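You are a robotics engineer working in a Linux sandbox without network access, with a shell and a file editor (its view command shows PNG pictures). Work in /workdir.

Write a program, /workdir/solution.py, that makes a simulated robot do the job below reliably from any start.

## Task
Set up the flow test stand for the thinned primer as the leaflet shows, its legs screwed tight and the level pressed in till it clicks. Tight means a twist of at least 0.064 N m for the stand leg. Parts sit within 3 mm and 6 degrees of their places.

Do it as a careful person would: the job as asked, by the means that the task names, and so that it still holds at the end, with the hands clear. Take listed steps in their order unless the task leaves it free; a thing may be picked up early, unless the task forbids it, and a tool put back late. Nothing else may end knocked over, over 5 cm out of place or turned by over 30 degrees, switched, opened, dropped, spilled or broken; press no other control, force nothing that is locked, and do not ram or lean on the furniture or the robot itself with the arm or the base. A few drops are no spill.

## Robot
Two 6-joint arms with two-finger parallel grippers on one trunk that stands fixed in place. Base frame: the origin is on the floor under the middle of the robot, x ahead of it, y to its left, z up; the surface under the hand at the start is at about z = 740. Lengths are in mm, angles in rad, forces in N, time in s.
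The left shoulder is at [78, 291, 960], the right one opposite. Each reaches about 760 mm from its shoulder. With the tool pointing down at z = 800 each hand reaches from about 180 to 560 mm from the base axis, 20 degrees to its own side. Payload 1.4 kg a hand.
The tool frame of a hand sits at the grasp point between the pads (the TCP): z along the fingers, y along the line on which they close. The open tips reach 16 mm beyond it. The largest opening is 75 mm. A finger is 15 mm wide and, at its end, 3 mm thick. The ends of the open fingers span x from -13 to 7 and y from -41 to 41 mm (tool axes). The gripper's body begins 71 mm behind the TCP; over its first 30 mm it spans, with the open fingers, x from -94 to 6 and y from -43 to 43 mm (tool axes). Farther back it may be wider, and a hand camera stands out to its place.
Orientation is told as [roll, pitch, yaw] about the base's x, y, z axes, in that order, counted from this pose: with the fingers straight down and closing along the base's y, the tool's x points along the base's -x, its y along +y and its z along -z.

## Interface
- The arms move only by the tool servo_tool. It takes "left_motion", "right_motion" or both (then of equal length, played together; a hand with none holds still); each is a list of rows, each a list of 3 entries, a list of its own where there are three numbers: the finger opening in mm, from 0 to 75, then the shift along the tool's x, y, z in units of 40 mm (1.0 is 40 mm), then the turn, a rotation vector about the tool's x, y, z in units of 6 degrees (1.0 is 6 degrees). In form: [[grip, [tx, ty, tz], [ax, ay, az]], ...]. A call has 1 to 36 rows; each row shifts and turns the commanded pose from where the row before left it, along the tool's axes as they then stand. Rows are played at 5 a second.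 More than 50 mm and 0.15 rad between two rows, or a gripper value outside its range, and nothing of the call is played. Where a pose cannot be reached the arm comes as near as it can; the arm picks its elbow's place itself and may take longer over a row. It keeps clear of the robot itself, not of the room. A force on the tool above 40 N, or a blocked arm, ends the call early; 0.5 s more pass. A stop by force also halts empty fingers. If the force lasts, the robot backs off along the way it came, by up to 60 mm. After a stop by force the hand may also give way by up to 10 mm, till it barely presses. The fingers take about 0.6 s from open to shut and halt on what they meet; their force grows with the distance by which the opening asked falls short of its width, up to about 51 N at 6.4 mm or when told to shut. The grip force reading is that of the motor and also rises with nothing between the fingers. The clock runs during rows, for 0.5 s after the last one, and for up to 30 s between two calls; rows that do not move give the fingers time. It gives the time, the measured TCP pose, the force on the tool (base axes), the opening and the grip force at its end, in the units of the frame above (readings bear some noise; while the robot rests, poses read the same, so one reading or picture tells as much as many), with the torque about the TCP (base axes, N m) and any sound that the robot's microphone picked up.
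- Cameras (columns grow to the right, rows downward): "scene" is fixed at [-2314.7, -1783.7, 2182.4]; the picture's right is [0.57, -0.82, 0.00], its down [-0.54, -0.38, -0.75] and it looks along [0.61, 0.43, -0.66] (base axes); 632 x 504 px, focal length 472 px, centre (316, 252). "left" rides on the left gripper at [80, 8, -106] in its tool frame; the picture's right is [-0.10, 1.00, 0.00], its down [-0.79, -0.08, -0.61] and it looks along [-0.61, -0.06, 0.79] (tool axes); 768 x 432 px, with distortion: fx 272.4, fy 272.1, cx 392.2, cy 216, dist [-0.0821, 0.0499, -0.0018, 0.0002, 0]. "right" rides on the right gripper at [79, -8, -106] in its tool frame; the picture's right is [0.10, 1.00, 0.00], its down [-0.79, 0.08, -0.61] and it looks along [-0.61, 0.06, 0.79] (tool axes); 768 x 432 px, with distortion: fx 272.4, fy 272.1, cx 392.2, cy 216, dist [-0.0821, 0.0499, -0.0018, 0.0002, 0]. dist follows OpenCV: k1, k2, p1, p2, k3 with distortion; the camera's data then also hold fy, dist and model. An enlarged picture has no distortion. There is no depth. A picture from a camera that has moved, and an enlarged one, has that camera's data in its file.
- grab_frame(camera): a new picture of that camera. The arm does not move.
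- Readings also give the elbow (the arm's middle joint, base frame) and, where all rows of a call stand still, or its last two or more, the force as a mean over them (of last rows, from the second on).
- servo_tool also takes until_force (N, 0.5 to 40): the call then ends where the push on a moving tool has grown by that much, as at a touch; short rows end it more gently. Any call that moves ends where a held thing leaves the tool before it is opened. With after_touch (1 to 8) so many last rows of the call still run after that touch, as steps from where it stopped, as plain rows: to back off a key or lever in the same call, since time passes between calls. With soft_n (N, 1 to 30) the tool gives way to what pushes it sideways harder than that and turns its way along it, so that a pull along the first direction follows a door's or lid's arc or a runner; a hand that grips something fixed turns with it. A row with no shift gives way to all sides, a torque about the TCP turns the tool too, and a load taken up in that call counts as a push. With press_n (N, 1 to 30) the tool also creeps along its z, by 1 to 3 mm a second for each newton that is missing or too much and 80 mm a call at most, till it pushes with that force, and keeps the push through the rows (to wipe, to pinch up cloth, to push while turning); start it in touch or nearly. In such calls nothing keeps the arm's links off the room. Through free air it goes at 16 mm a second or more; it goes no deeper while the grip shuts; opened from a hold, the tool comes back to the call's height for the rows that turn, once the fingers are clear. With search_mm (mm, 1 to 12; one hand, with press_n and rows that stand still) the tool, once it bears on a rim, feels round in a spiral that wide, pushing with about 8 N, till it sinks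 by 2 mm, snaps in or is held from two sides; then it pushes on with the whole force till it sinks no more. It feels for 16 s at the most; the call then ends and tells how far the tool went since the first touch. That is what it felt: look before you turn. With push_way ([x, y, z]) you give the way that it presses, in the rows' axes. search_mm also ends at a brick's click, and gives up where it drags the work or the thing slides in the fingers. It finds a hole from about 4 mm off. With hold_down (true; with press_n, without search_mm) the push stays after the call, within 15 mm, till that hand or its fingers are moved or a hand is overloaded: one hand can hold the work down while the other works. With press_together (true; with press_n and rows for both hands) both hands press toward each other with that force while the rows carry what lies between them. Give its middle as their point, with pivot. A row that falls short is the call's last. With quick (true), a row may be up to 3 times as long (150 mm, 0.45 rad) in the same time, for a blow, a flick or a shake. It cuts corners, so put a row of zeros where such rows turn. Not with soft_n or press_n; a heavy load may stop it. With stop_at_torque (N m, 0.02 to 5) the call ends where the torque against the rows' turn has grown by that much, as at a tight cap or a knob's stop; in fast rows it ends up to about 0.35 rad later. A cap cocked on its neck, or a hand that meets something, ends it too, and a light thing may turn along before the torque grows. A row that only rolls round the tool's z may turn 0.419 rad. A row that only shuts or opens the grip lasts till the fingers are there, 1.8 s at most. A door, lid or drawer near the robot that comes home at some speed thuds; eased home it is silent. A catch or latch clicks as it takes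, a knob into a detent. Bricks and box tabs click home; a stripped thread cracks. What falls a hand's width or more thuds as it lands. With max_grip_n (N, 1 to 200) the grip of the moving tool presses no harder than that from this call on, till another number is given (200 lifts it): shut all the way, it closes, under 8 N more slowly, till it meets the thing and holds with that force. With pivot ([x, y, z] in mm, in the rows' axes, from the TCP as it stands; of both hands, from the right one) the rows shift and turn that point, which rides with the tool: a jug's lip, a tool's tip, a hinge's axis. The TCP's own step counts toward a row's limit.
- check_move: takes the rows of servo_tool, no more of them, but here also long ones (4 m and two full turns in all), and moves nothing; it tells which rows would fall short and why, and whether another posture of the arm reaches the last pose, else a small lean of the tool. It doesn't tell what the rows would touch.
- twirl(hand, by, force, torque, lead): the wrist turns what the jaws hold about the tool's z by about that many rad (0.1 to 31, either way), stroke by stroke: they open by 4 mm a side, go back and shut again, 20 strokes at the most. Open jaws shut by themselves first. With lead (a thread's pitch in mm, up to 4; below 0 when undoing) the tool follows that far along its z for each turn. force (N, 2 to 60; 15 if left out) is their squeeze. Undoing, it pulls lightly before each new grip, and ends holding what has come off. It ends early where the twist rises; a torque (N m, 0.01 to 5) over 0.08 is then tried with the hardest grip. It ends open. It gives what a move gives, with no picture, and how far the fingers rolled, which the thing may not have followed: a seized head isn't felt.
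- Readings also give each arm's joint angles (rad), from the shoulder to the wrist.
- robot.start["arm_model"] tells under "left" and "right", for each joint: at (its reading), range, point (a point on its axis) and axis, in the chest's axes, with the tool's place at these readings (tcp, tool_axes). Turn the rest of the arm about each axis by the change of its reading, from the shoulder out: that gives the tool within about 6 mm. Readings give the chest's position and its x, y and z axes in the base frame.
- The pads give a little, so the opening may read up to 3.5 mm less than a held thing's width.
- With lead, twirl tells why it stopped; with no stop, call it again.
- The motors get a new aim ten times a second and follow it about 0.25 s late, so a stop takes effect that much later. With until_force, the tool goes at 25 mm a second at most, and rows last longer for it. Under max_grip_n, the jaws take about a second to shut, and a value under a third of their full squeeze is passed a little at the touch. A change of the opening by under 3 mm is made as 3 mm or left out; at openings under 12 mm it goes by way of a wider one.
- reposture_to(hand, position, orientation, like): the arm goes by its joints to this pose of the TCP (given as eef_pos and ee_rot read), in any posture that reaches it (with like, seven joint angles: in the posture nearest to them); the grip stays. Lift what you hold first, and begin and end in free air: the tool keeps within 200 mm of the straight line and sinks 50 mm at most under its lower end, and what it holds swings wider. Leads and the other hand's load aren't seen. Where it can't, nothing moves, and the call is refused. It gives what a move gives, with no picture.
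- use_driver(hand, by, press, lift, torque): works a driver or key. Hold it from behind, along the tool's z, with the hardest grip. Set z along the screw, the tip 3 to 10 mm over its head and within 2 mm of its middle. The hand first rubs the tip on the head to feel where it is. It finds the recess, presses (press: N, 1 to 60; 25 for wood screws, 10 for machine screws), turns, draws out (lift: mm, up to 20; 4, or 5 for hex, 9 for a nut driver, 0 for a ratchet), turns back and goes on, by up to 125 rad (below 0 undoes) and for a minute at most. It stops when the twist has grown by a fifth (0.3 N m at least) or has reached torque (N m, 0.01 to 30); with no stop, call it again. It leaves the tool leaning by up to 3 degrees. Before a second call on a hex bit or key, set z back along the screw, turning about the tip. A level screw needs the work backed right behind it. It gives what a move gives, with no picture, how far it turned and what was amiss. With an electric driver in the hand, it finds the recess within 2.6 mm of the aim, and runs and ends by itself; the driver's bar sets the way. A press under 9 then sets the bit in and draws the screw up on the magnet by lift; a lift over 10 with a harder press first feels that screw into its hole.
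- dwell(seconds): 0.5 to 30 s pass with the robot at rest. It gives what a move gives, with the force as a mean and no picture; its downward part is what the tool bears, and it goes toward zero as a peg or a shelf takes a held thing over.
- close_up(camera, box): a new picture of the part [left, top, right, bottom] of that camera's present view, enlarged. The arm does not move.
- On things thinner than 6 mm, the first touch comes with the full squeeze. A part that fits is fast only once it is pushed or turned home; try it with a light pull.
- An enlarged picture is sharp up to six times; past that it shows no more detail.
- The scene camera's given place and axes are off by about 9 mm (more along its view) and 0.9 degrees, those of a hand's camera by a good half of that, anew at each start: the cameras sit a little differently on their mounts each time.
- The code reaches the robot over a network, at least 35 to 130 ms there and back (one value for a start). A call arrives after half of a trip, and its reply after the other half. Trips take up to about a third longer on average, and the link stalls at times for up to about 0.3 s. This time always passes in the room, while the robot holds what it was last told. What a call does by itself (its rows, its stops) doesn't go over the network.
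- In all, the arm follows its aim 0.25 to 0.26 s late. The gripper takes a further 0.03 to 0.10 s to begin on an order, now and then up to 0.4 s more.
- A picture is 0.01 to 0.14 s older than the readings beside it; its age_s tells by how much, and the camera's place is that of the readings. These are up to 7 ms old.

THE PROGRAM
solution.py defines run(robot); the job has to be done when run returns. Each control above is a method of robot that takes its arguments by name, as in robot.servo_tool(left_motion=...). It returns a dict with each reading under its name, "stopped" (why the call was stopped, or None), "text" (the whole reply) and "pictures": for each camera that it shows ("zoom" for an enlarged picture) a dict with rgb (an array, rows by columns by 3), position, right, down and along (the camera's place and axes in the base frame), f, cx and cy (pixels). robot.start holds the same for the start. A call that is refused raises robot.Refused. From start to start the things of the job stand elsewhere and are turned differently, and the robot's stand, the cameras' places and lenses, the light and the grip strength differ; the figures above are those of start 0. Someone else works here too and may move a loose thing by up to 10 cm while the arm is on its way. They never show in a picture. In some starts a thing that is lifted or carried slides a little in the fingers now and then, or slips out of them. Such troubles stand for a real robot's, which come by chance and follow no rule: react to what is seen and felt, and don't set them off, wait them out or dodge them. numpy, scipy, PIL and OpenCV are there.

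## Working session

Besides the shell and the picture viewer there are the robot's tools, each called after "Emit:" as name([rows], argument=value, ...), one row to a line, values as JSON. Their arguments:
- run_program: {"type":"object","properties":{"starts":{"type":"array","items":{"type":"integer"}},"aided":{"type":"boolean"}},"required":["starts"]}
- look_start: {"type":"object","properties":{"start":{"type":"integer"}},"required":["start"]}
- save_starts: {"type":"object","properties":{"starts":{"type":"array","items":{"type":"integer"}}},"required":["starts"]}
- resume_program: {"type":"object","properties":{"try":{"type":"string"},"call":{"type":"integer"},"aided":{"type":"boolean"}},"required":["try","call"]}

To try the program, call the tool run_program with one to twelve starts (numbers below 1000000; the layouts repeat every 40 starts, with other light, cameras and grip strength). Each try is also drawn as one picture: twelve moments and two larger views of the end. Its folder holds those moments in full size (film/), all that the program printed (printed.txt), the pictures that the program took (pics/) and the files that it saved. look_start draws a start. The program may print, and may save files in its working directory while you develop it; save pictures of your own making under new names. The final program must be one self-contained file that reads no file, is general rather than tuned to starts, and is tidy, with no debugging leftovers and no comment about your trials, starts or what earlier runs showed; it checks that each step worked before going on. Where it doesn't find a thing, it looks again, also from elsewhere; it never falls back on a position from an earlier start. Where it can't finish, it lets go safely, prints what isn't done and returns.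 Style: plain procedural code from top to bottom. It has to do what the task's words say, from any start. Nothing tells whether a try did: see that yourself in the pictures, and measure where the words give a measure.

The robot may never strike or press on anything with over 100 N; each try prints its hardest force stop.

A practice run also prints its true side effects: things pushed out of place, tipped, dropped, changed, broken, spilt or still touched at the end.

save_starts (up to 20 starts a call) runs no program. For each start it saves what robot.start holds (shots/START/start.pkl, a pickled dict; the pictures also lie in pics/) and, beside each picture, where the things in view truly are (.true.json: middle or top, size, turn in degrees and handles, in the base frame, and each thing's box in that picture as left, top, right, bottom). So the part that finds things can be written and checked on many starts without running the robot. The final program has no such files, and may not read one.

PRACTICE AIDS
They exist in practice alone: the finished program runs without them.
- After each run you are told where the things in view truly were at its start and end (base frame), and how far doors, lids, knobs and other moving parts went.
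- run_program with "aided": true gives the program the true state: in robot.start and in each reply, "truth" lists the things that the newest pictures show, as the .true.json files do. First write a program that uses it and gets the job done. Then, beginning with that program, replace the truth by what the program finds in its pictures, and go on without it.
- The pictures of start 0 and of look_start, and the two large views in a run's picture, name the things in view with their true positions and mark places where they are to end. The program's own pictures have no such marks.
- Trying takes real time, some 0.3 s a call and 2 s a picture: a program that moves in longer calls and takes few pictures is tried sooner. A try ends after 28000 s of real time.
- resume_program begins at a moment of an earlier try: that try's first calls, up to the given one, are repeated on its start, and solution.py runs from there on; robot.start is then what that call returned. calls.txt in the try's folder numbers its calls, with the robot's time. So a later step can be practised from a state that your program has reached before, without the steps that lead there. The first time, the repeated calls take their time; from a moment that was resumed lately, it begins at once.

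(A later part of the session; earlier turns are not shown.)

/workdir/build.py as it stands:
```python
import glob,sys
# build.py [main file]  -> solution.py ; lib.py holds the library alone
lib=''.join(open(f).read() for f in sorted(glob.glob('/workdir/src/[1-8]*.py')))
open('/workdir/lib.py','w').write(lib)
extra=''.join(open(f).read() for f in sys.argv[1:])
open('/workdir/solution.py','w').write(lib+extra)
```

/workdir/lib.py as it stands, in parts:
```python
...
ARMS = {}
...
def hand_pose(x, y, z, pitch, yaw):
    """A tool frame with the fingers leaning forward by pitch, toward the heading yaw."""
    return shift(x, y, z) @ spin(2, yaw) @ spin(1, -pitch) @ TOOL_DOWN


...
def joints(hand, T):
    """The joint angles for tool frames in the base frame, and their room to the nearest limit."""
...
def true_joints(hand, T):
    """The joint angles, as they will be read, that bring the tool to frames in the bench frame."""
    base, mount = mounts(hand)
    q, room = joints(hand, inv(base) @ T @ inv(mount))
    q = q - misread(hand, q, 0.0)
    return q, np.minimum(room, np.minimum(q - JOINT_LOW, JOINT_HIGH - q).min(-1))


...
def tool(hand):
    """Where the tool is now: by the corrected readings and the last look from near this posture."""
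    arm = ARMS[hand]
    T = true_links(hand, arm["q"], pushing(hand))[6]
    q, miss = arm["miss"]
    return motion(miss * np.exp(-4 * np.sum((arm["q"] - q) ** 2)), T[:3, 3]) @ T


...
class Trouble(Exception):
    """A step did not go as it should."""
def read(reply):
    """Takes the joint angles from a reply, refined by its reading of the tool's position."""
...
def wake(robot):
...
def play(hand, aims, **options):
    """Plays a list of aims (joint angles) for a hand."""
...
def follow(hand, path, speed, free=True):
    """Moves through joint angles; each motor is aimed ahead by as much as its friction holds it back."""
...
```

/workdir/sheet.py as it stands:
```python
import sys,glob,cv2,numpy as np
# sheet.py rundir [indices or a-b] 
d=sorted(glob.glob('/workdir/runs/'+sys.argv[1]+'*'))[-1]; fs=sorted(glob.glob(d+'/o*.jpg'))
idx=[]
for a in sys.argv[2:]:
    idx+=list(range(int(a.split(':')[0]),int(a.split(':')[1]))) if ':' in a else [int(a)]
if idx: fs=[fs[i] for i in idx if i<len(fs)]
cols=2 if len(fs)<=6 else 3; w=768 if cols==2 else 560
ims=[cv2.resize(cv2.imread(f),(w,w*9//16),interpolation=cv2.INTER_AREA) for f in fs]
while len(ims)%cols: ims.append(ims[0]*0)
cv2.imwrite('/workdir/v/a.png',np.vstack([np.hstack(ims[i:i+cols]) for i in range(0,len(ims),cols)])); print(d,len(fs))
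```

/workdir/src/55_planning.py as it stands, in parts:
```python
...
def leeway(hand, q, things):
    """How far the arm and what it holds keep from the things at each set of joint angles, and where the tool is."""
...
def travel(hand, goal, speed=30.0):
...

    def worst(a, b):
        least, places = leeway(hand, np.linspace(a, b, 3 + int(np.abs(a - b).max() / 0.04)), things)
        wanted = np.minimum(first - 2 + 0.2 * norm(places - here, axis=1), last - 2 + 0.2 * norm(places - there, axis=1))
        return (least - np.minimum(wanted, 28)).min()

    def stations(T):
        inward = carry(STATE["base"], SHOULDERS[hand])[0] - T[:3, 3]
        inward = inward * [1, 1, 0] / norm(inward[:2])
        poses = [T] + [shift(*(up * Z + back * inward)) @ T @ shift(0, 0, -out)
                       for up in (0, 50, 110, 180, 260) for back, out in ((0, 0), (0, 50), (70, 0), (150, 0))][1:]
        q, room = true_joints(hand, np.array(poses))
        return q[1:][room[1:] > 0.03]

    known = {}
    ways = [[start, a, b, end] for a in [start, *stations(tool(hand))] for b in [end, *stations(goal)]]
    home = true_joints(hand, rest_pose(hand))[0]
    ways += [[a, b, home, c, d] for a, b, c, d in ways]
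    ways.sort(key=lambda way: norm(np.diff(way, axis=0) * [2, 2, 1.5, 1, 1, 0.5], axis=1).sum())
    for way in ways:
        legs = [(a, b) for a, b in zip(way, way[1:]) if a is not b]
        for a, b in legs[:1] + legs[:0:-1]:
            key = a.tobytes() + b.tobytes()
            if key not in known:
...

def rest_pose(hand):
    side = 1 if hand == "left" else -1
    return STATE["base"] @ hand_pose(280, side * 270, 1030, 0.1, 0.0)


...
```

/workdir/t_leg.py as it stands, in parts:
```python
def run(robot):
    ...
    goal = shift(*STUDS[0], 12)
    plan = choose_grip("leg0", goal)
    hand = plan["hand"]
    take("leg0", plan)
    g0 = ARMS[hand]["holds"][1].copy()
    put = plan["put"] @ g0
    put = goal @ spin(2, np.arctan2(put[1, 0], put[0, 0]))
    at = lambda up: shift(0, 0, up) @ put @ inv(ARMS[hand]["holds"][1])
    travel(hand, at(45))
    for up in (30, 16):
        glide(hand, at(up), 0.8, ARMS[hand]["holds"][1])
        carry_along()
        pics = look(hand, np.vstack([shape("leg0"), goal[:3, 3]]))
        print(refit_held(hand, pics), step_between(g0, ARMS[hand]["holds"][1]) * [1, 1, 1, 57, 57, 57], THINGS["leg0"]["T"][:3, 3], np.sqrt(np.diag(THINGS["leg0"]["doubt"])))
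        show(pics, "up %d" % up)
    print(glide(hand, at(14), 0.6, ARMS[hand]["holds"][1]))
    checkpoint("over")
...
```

View /workdir/v/a.png

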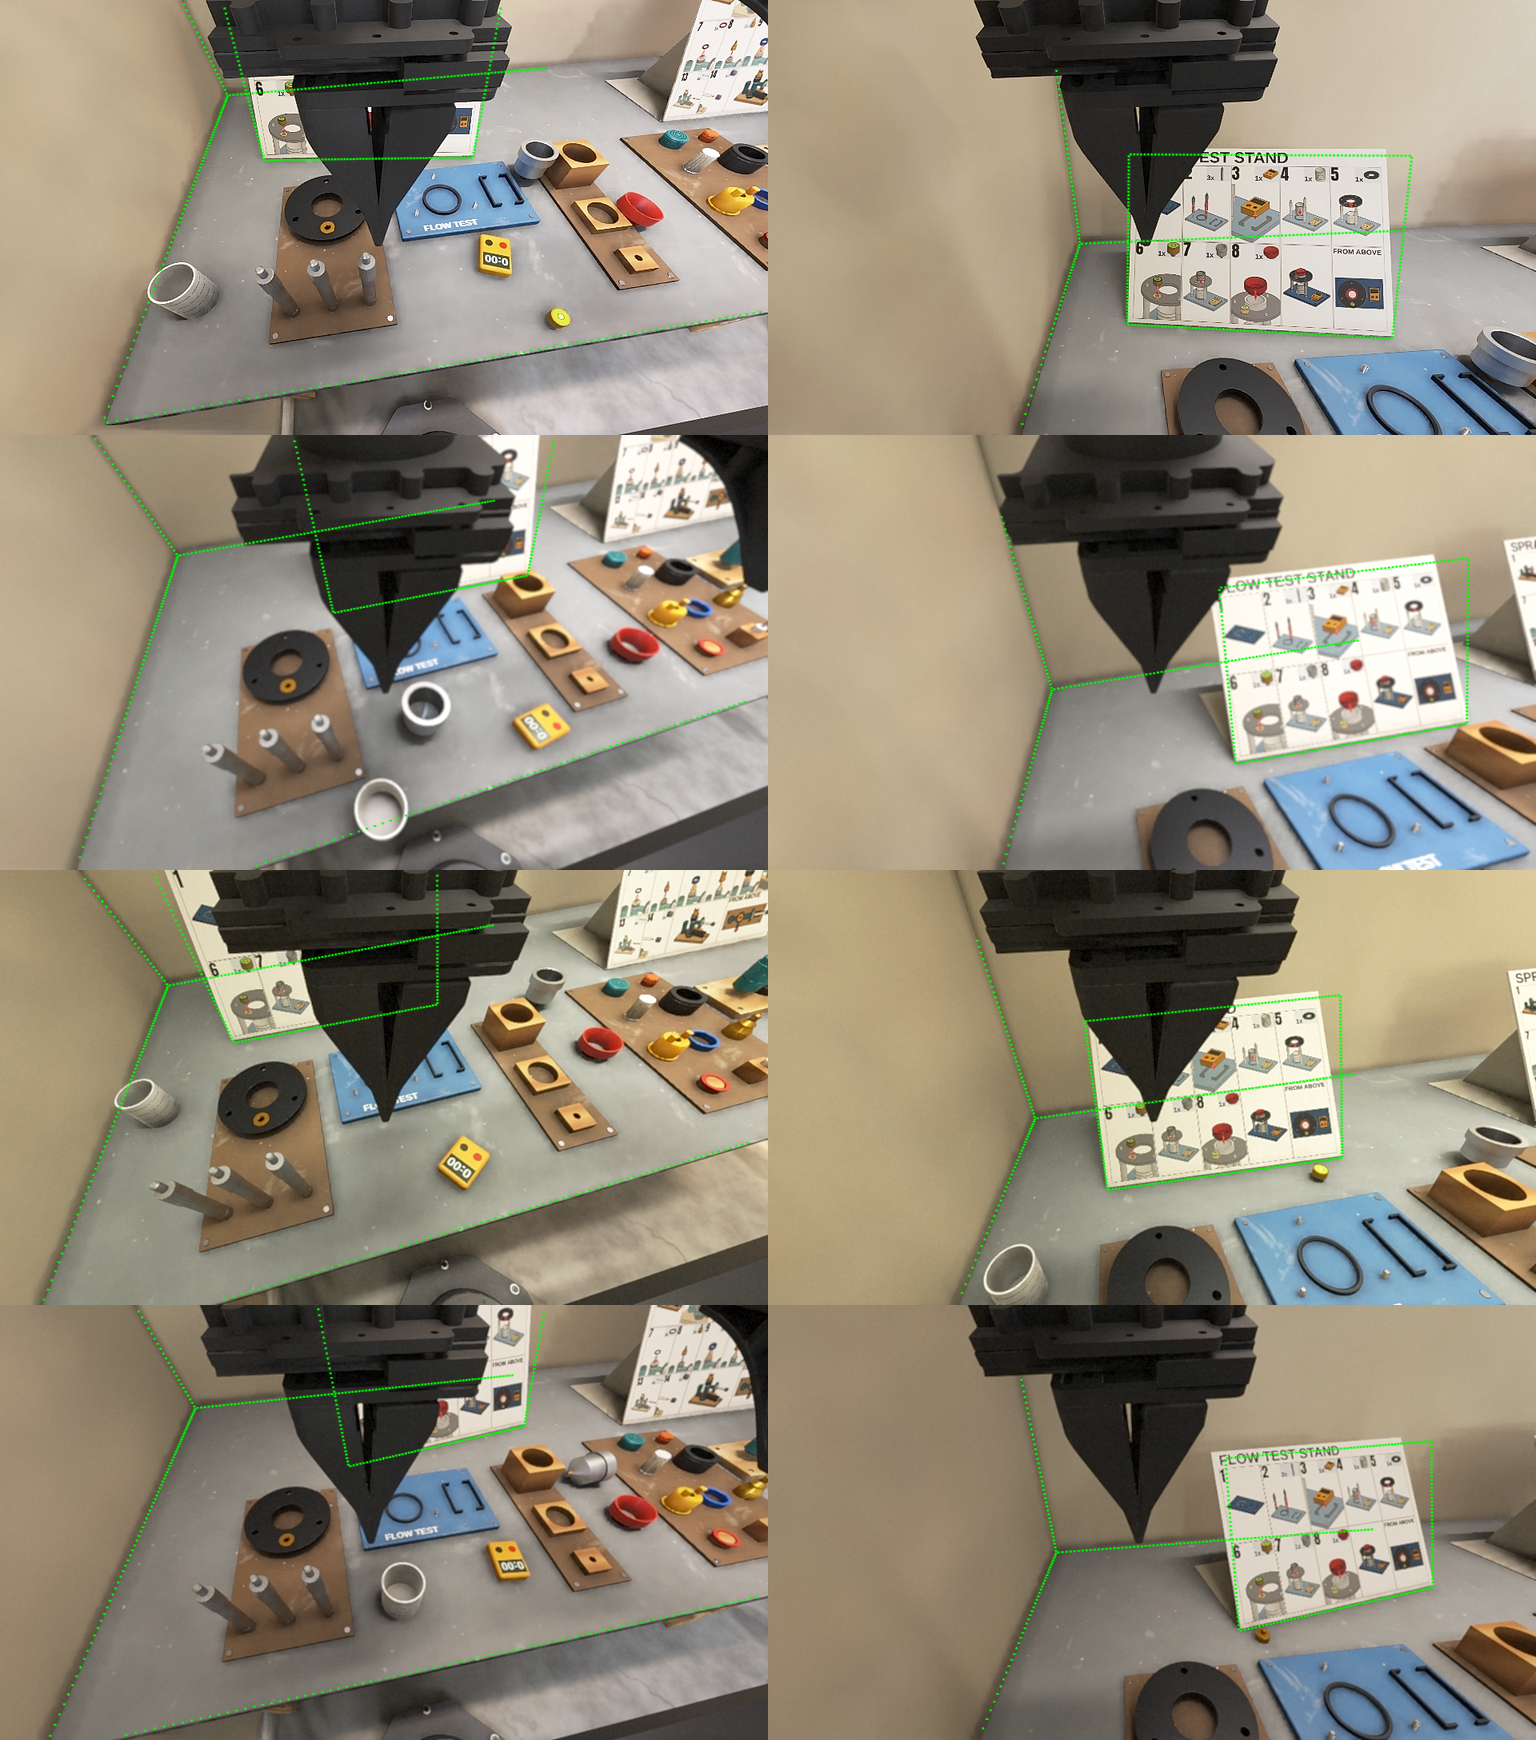

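```bash
cd /workdir; python3 - <<'E'
s=open('src/55_planning.py').read()
i=s.index("    def worst(a, b):");j=s.index("    def stations(T):")
s=s[:i]+'''    def narrowest(a, b):
        """The least leeway on a stretch, not counting the closeness that its ends bring with them."""
        key = a.tobytes() + b.tobytes()
        if key not in known:
            least, places = leeway(hand, np.linspace(a, b, 3 + int(np.abs(a - b).max() / 0.04)), things)
            excused = np.minimum(first + 0.15 * norm(places - here, axis=1), last + 0.15 * norm(places - there, axis=1))
            known[key] = np.where(least < excused - 2, least, 30).min()
        return known[key]

'''+s[j:]
i=s.index("    known = {}\n");j=s.index("def rest_pose")
s=s[:i]+'''    known, home = {}, true_joints(hand, rest_pose(hand))[0]
    ways = [[start, a, b, end] for a in [start, *stations(tool(hand))] for b in [end, *stations(goal)]]
    ways += [[a, b, home, c, d] for a, b, c, d in ways]
    ways.sort(key=lambda way: norm(np.diff(way, axis=0) * [2, 2, 1.5, 1, 1, 0.5], axis=1).sum())
    for margin, pace in ((26, speed), (14, speed / 2), (5, speed / 3)):
        for way in ways:
            stretches = [(a, b) for a, b in zip(way, way[1:]) if a is not b]
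            if all(narrowest(a, b) > margin for a, b in stretches[:1] + stretches[:0:-1]):
                return follow(hand, [b for a, b in stretches], pace)
    raise Trouble(f"the {hand} arm finds no free way")


'''+s[j:]
open('src/55_planning.py','w').write(s)
E
sed -i 's/^    travel(hand, at(45))/    print(plan, at(45), true_joints(hand, at(45))); checkpoint("held"); travel(hand, at(45))/' t_leg.py
python3 build.py t_common.py t_leg.py
```

```text
(no output)
```

Emit:
run_program(starts=[0])

```text
start 0: the program ran to its end; ended at 62 s after 51 calls; force stops 0; side effects: flow leg3 is still touched; picture: runs/021_start0/film.png
truly, at the start (base frame, mm): catch beaker middle [367.0, 371.0, 770.0], turned -125.0 degrees; cup ring middle [490.0, 190.0, 763.0], turned -90.0 degrees; flow cup middle [520.0, -171.0, 773.0], turned 72.0 degrees; paint sieve middle [406.0, -295.0, 758.0], turned 61.0 degrees; stopwatch middle [369.0, -47.0, 749.0], turned 68.0 degrees; stand leg middle [330.0, 240.0, 808.0], turned -90.0 degrees; stand leg middle [330.0, 190.0, 808.0], turned -90.0 degrees; stand leg middle [330.0, 140.0, 808.0], turned -90.0 degrees; bubble level middle [270.0, -86.0, 750.0], turned 101.0 degrees; air cap middle [400.0, -455.0, 767.0], turned -90.0 degrees; nozzle seal middle [325.0, -460.0, 757.0], turned -90.0 degrees
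truly, at the end (base frame, mm): catch beaker middle [367.0, 371.0, 770.0], turned -125.0 degrees; cup ring middle [490.0, 190.0, 763.0], turned -90.0 degrees; flow cup middle [520.0, -171.0, 773.0], turned 72.0 degrees; paint sieve middle [406.0, -295.0, 758.0], turned 61.0 degrees; stopwatch middle [369.0, -47.0, 749.0], turned 68.0 degrees; stand leg middle [330.0, 240.0, 808.0], turned -90.0 degrees; stand leg middle [330.0, 190.0, 808.0], turned -90.0 degrees; stand leg middle [536.0, -1.0, 826.0], turned -120.0 degrees; bubble level middle [270.0, -86.0, 750.0], turned 101.0 degrees; leaflet middle [715.0, 95.0, 873.0], turned -98.0 degrees; nozzle seal middle [325.0, -460.0, 757.0], turned -90.0 degrees; air cap middle [400.0, -455.0, 767.0], turned -90.0 degrees; valve stem middle [325.0, -530.0, 773.0], turned -90.0 degrees; air filter middle [485.0, -475.0, 767.0], turned -90.0 degrees; air baffle middle [400.0, -525.0, 752.0], turned -90.0 degrees; valve spring middle [325.0, -595.0, 764.0], turned -90.0 degrees
0.63781434
0.55587405
0.6222174
0.5622358
leg0 seen 0.634586 [-149.96  139.98    6.  ]
leg0 gap 17.1 28.4 [-0.48  0.09 -1.08  0.    0.    0.  ]
{'hand': 'left', 'width': 18, 'gap': 34, 'grip': array([[-0.87,  0.  ,  0.5 , -4.46],
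       [ 0.  ,  1.  ,  0.  ,  0.  ],
       [-0.5 ,  0.  , -0.87, 99.73],
       [ 0.  ,  0.  ,  0.  ,  1.  ]]), 'put': array([[ -0.75,   0.5 ,   0.43,  50.13],
       [  0.43,   0.87,  -0.25,   2.23],
       [ -0.5 ,   0.  ,  -0.87, 111.73],
       [  0.  ,   0.  ,   0.  ,   1.  ]]), 'merit': np.float64(10.829261871146496)} [[ -0.75   0.5    0.43  50.5 ]
 [  0.43   0.87  -0.25   1.9 ]
 [ -0.5   -0.    -0.86 157.81]
 [  0.     0.     0.     1.  ]] (array([-0.57,  0.86,  0.96,  0.77,  0.02,  0.  ]), np.float64(0.45031669311913936))
checkpoint held time 34.1
0.6336942 [ 0.52 -0.17  0.37  0.05  0.71 -0.02] [51.95  2.56 35.96] [0.5  0.34 0.22 0.   0.   0.01]
0.61483085 [ 0.5  -0.28  0.33  0.11  0.73 -0.06] [54.18  0.41 25.71] [0.5  0.34 0.2  0.   0.   0.01]
True
checkpoint over time 56.6
12 [54.04  0.65 26.21] F [-1.4 -0.2 -1.2] M [ 0.03 -0.01  0.02] lean [ -5.  18. -16.  15.   4.  -4.] gap 17.1 29N None
10 [56.91 -2.01 23.51] F [-0.6 -0.3 -0.4] M [-0.03  0.01 -0.01] lean [ -4.  17. -12.   1.   5.  -6.] gap 17.1 27N None
8 [57.76 -2.6  24.07] F [0.7 1.5 5.2] M [ 0.09  0.11 -0.02] lean [-4. 18. 16.  3.  4. -5.] gap 17.1 28N None
0.6107666 [57.47 -1.86 23.84]
checkpoint down time 61.8
```

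```bash
cd /workdir; python3 sheet.py 021
```

```text
/workdir/runs/021_start0 6
```

View /workdir/v/a.png

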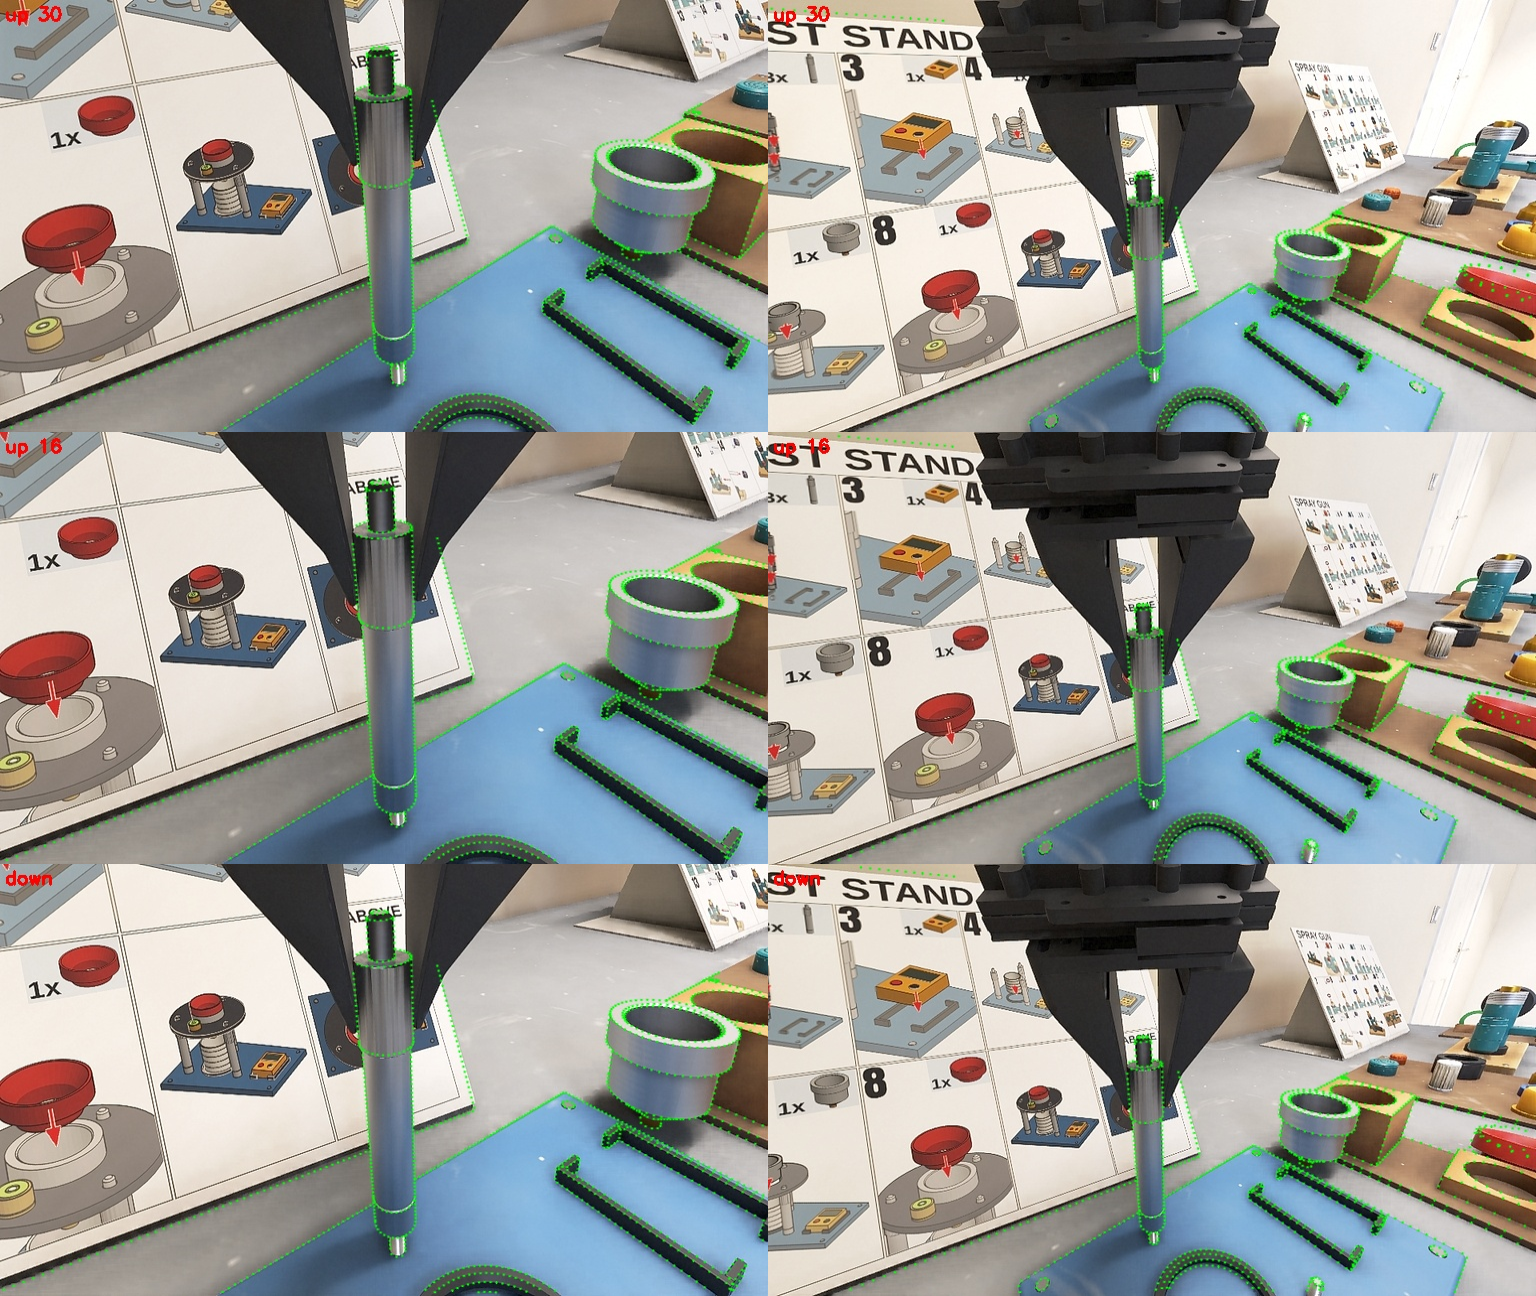

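```bash
cd /workdir; cat > t_creep.py <<'E'

def run(robot):
    wake(robot)
    hand = "left"
    arm = ARMS[hand]
    q0 = joints(hand, hand_pose(480, 50, 950, 0.5, -0.5))[0]
    u = np.array([1, 2, 2, 2, 2, 0]) * 0.001
    np.set_printoptions(formatter={'float':lambda v:'%4.1f'%v})
    for n, scale, still in ((1, 1, 0), (1, 1, 5), (4, 1, 0), (12, 1, 0), (36, 1, 0), (36, 0.3, 0), (6, 5, 0), (1, 5, 0)):
        play(hand, list(np.linspace(arm["aim"], q0 - 30 * u, 9)) + list(np.linspace(q0 - 30 * u, q0, 9)))
        L = []
        for k in range(9):
            a = arm["aim"] + u * scale
            play(hand, list(np.linspace(arm["aim"], a, n + 1)[1:]) + [a] * still)
            L.append((arm["aim"] - arm["q"]) * 1000)
        L = np.array(L)
        print(n, scale, still, "mean", L.mean(0), "std", L.std(0)); print("   ", L[:, 2], L[:, 3])
E
python3 build.py t_common.py t_creep.py
```

```text
(no output)
```

Emit:
run_program(starts=[0])

```text
start 0: the program ran to its end; ended at 258 s after 80 calls; force stops 0; side effects: none; picture: runs/022_start0/film.png
truly, at the start (base frame, mm): catch beaker middle [367.0, 371.0, 770.0], turned -125.0 degrees; cup ring middle [490.0, 190.0, 763.0], turned -90.0 degrees; flow cup middle [520.0, -171.0, 773.0], turned 72.0 degrees; paint sieve middle [406.0, -295.0, 758.0], turned 61.0 degrees; stopwatch middle [369.0, -47.0, 749.0], turned 68.0 degrees; stand leg middle [330.0, 240.0, 808.0], turned -90.0 degrees; stand leg middle [330.0, 190.0, 808.0], turned -90.0 degrees; stand leg middle [330.0, 140.0, 808.0], turned -90.0 degrees; bubble level middle [270.0, -86.0, 750.0], turned 101.0 degrees; air cap middle [400.0, -455.0, 767.0], turned -90.0 degrees; nozzle seal middle [325.0, -460.0, 757.0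], turned -90.0 degrees
truly, at the end (base frame, mm): catch beaker middle [367.0, 371.0, 770.0], turned -125.0 degrees; cup ring middle [490.0, 190.0, 763.0], turned -90.0 degrees; flow cup middle [520.0, -171.0, 773.0], turned 72.0 degrees; paint sieve middle [406.0, -295.0, 758.0], turned 61.0 degrees; stopwatch middle [369.0, -47.0, 749.0], turned 68.0 degrees; stand leg middle [330.0, 240.0, 808.0], turned -90.0 degrees; stand leg middle [330.0, 190.0, 808.0], turned -90.0 degrees; stand leg middle [330.0, 140.0, 808.0], turned -90.0 degrees; bubble level middle [270.0, -86.0, 750.0], turned 101.0 degrees; leaflet middle [715.0, 95.0, 873.0], turned -98.0 degrees; air cap middle [400.0, -455.0, 767.0], turned -90.0 degrees; nozzle seal middle [325.0, -460.0, 757.0], turned -90.0 degrees
1 1 0 mean [ 5.0  7.9  3.7  7.2  7.6  1.7] std [ 0.9  1.6  3.5  1.9  1.8  0.3]
    [-2.7 -0.6  1.2  3.4  4.9  5.9  7.0  6.5  7.8] [10.8  7.6  7.6  5.7  6.8  9.6  4.1  7.0  5.5]
1 1 5 mean [ 4.1  9.7  3.2  2.4  5.9  0.5] std [ 1.7  1.9  2.8  2.8  2.1  1.0]
    [ 4.3  1.3 -1.5  0.3  2.5  4.5  6.5  7.9  3.1] [ 3.5  5.3  7.5 -1.1  0.9  3.1 -2.1  1.4  3.3]
4 1 0 mean [ 4.0  7.8  4.4  4.2  7.5 -0.4] std [ 0.7  2.7  1.8  3.3  2.1  0.0]
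    [ 1.4  1.9  5.7  5.3  7.0  4.4  4.9  6.1  2.9] [ 5.9  8.8 -2.7  2.5  0.5  4.4  6.8  5.7  5.6]
12 1 0 mean [ 0.4 -5.6 19.9 -5.2 10.6 -6.5] std [ 2.9  6.7 10.3  8.7  2.9  4.5]
    [ 5.9  8.3 10.4 17.1 19.4 21.2 25.6 34.6 36.6] [12.2  0.6  2.8 -4.4 -9.0 -7.2 -9.9 -16.9 -15.1]
36 1 0 mean [-0.5 -37.7 101.9 -57.6 24.2 -15.5] std [ 2.0 14.4 41.3 28.6  5.1  1.4]
    [43.2 53.9 66.9 84.0 105.7 109.1 132.3 154.9 167.2] [-15.5 -26.8 -35.9 -44.1 -61.0 -59.3 -77.4 -92.3 -106.2]
36 0.3 0 mean [ 3.6 -62.3 194.3 -109.2 39.2 -12.4] std [ 0.2  0.3  1.3  0.8  1.0  0.1]
    [193.6 193.1 192.8 193.0 194.1 194.5 195.2 196.1 196.4] [-110.7 -109.9 -110.0 -109.5 -108.8 -108.2 -109.1 -108.7 -108.4]
6 5 0 mean [ 8.5 -47.1 173.8 -93.5 41.2 -15.5] std [ 2.0  5.2  6.6  2.6  2.6  2.7]
    [183.8 179.0 170.3 176.7 170.7 177.8 177.0 168.4 160.2] [-96.5 -91.4 -95.4 -94.9 -89.6 -95.7 -96.3 -91.5 -90.4]
1 5 0 mean [ 8.6 -49.0 181.0 -92.6 42.4 -15.5] std [ 2.2  5.0  6.5  1.9  2.8  2.1]
    [190.5 186.7 186.1 182.2 185.4 178.4 175.5 174.9 169.5] [-96.2 -90.5 -90.6 -92.5 -92.9 -91.8 -93.8 -94.4 -90.5]
```

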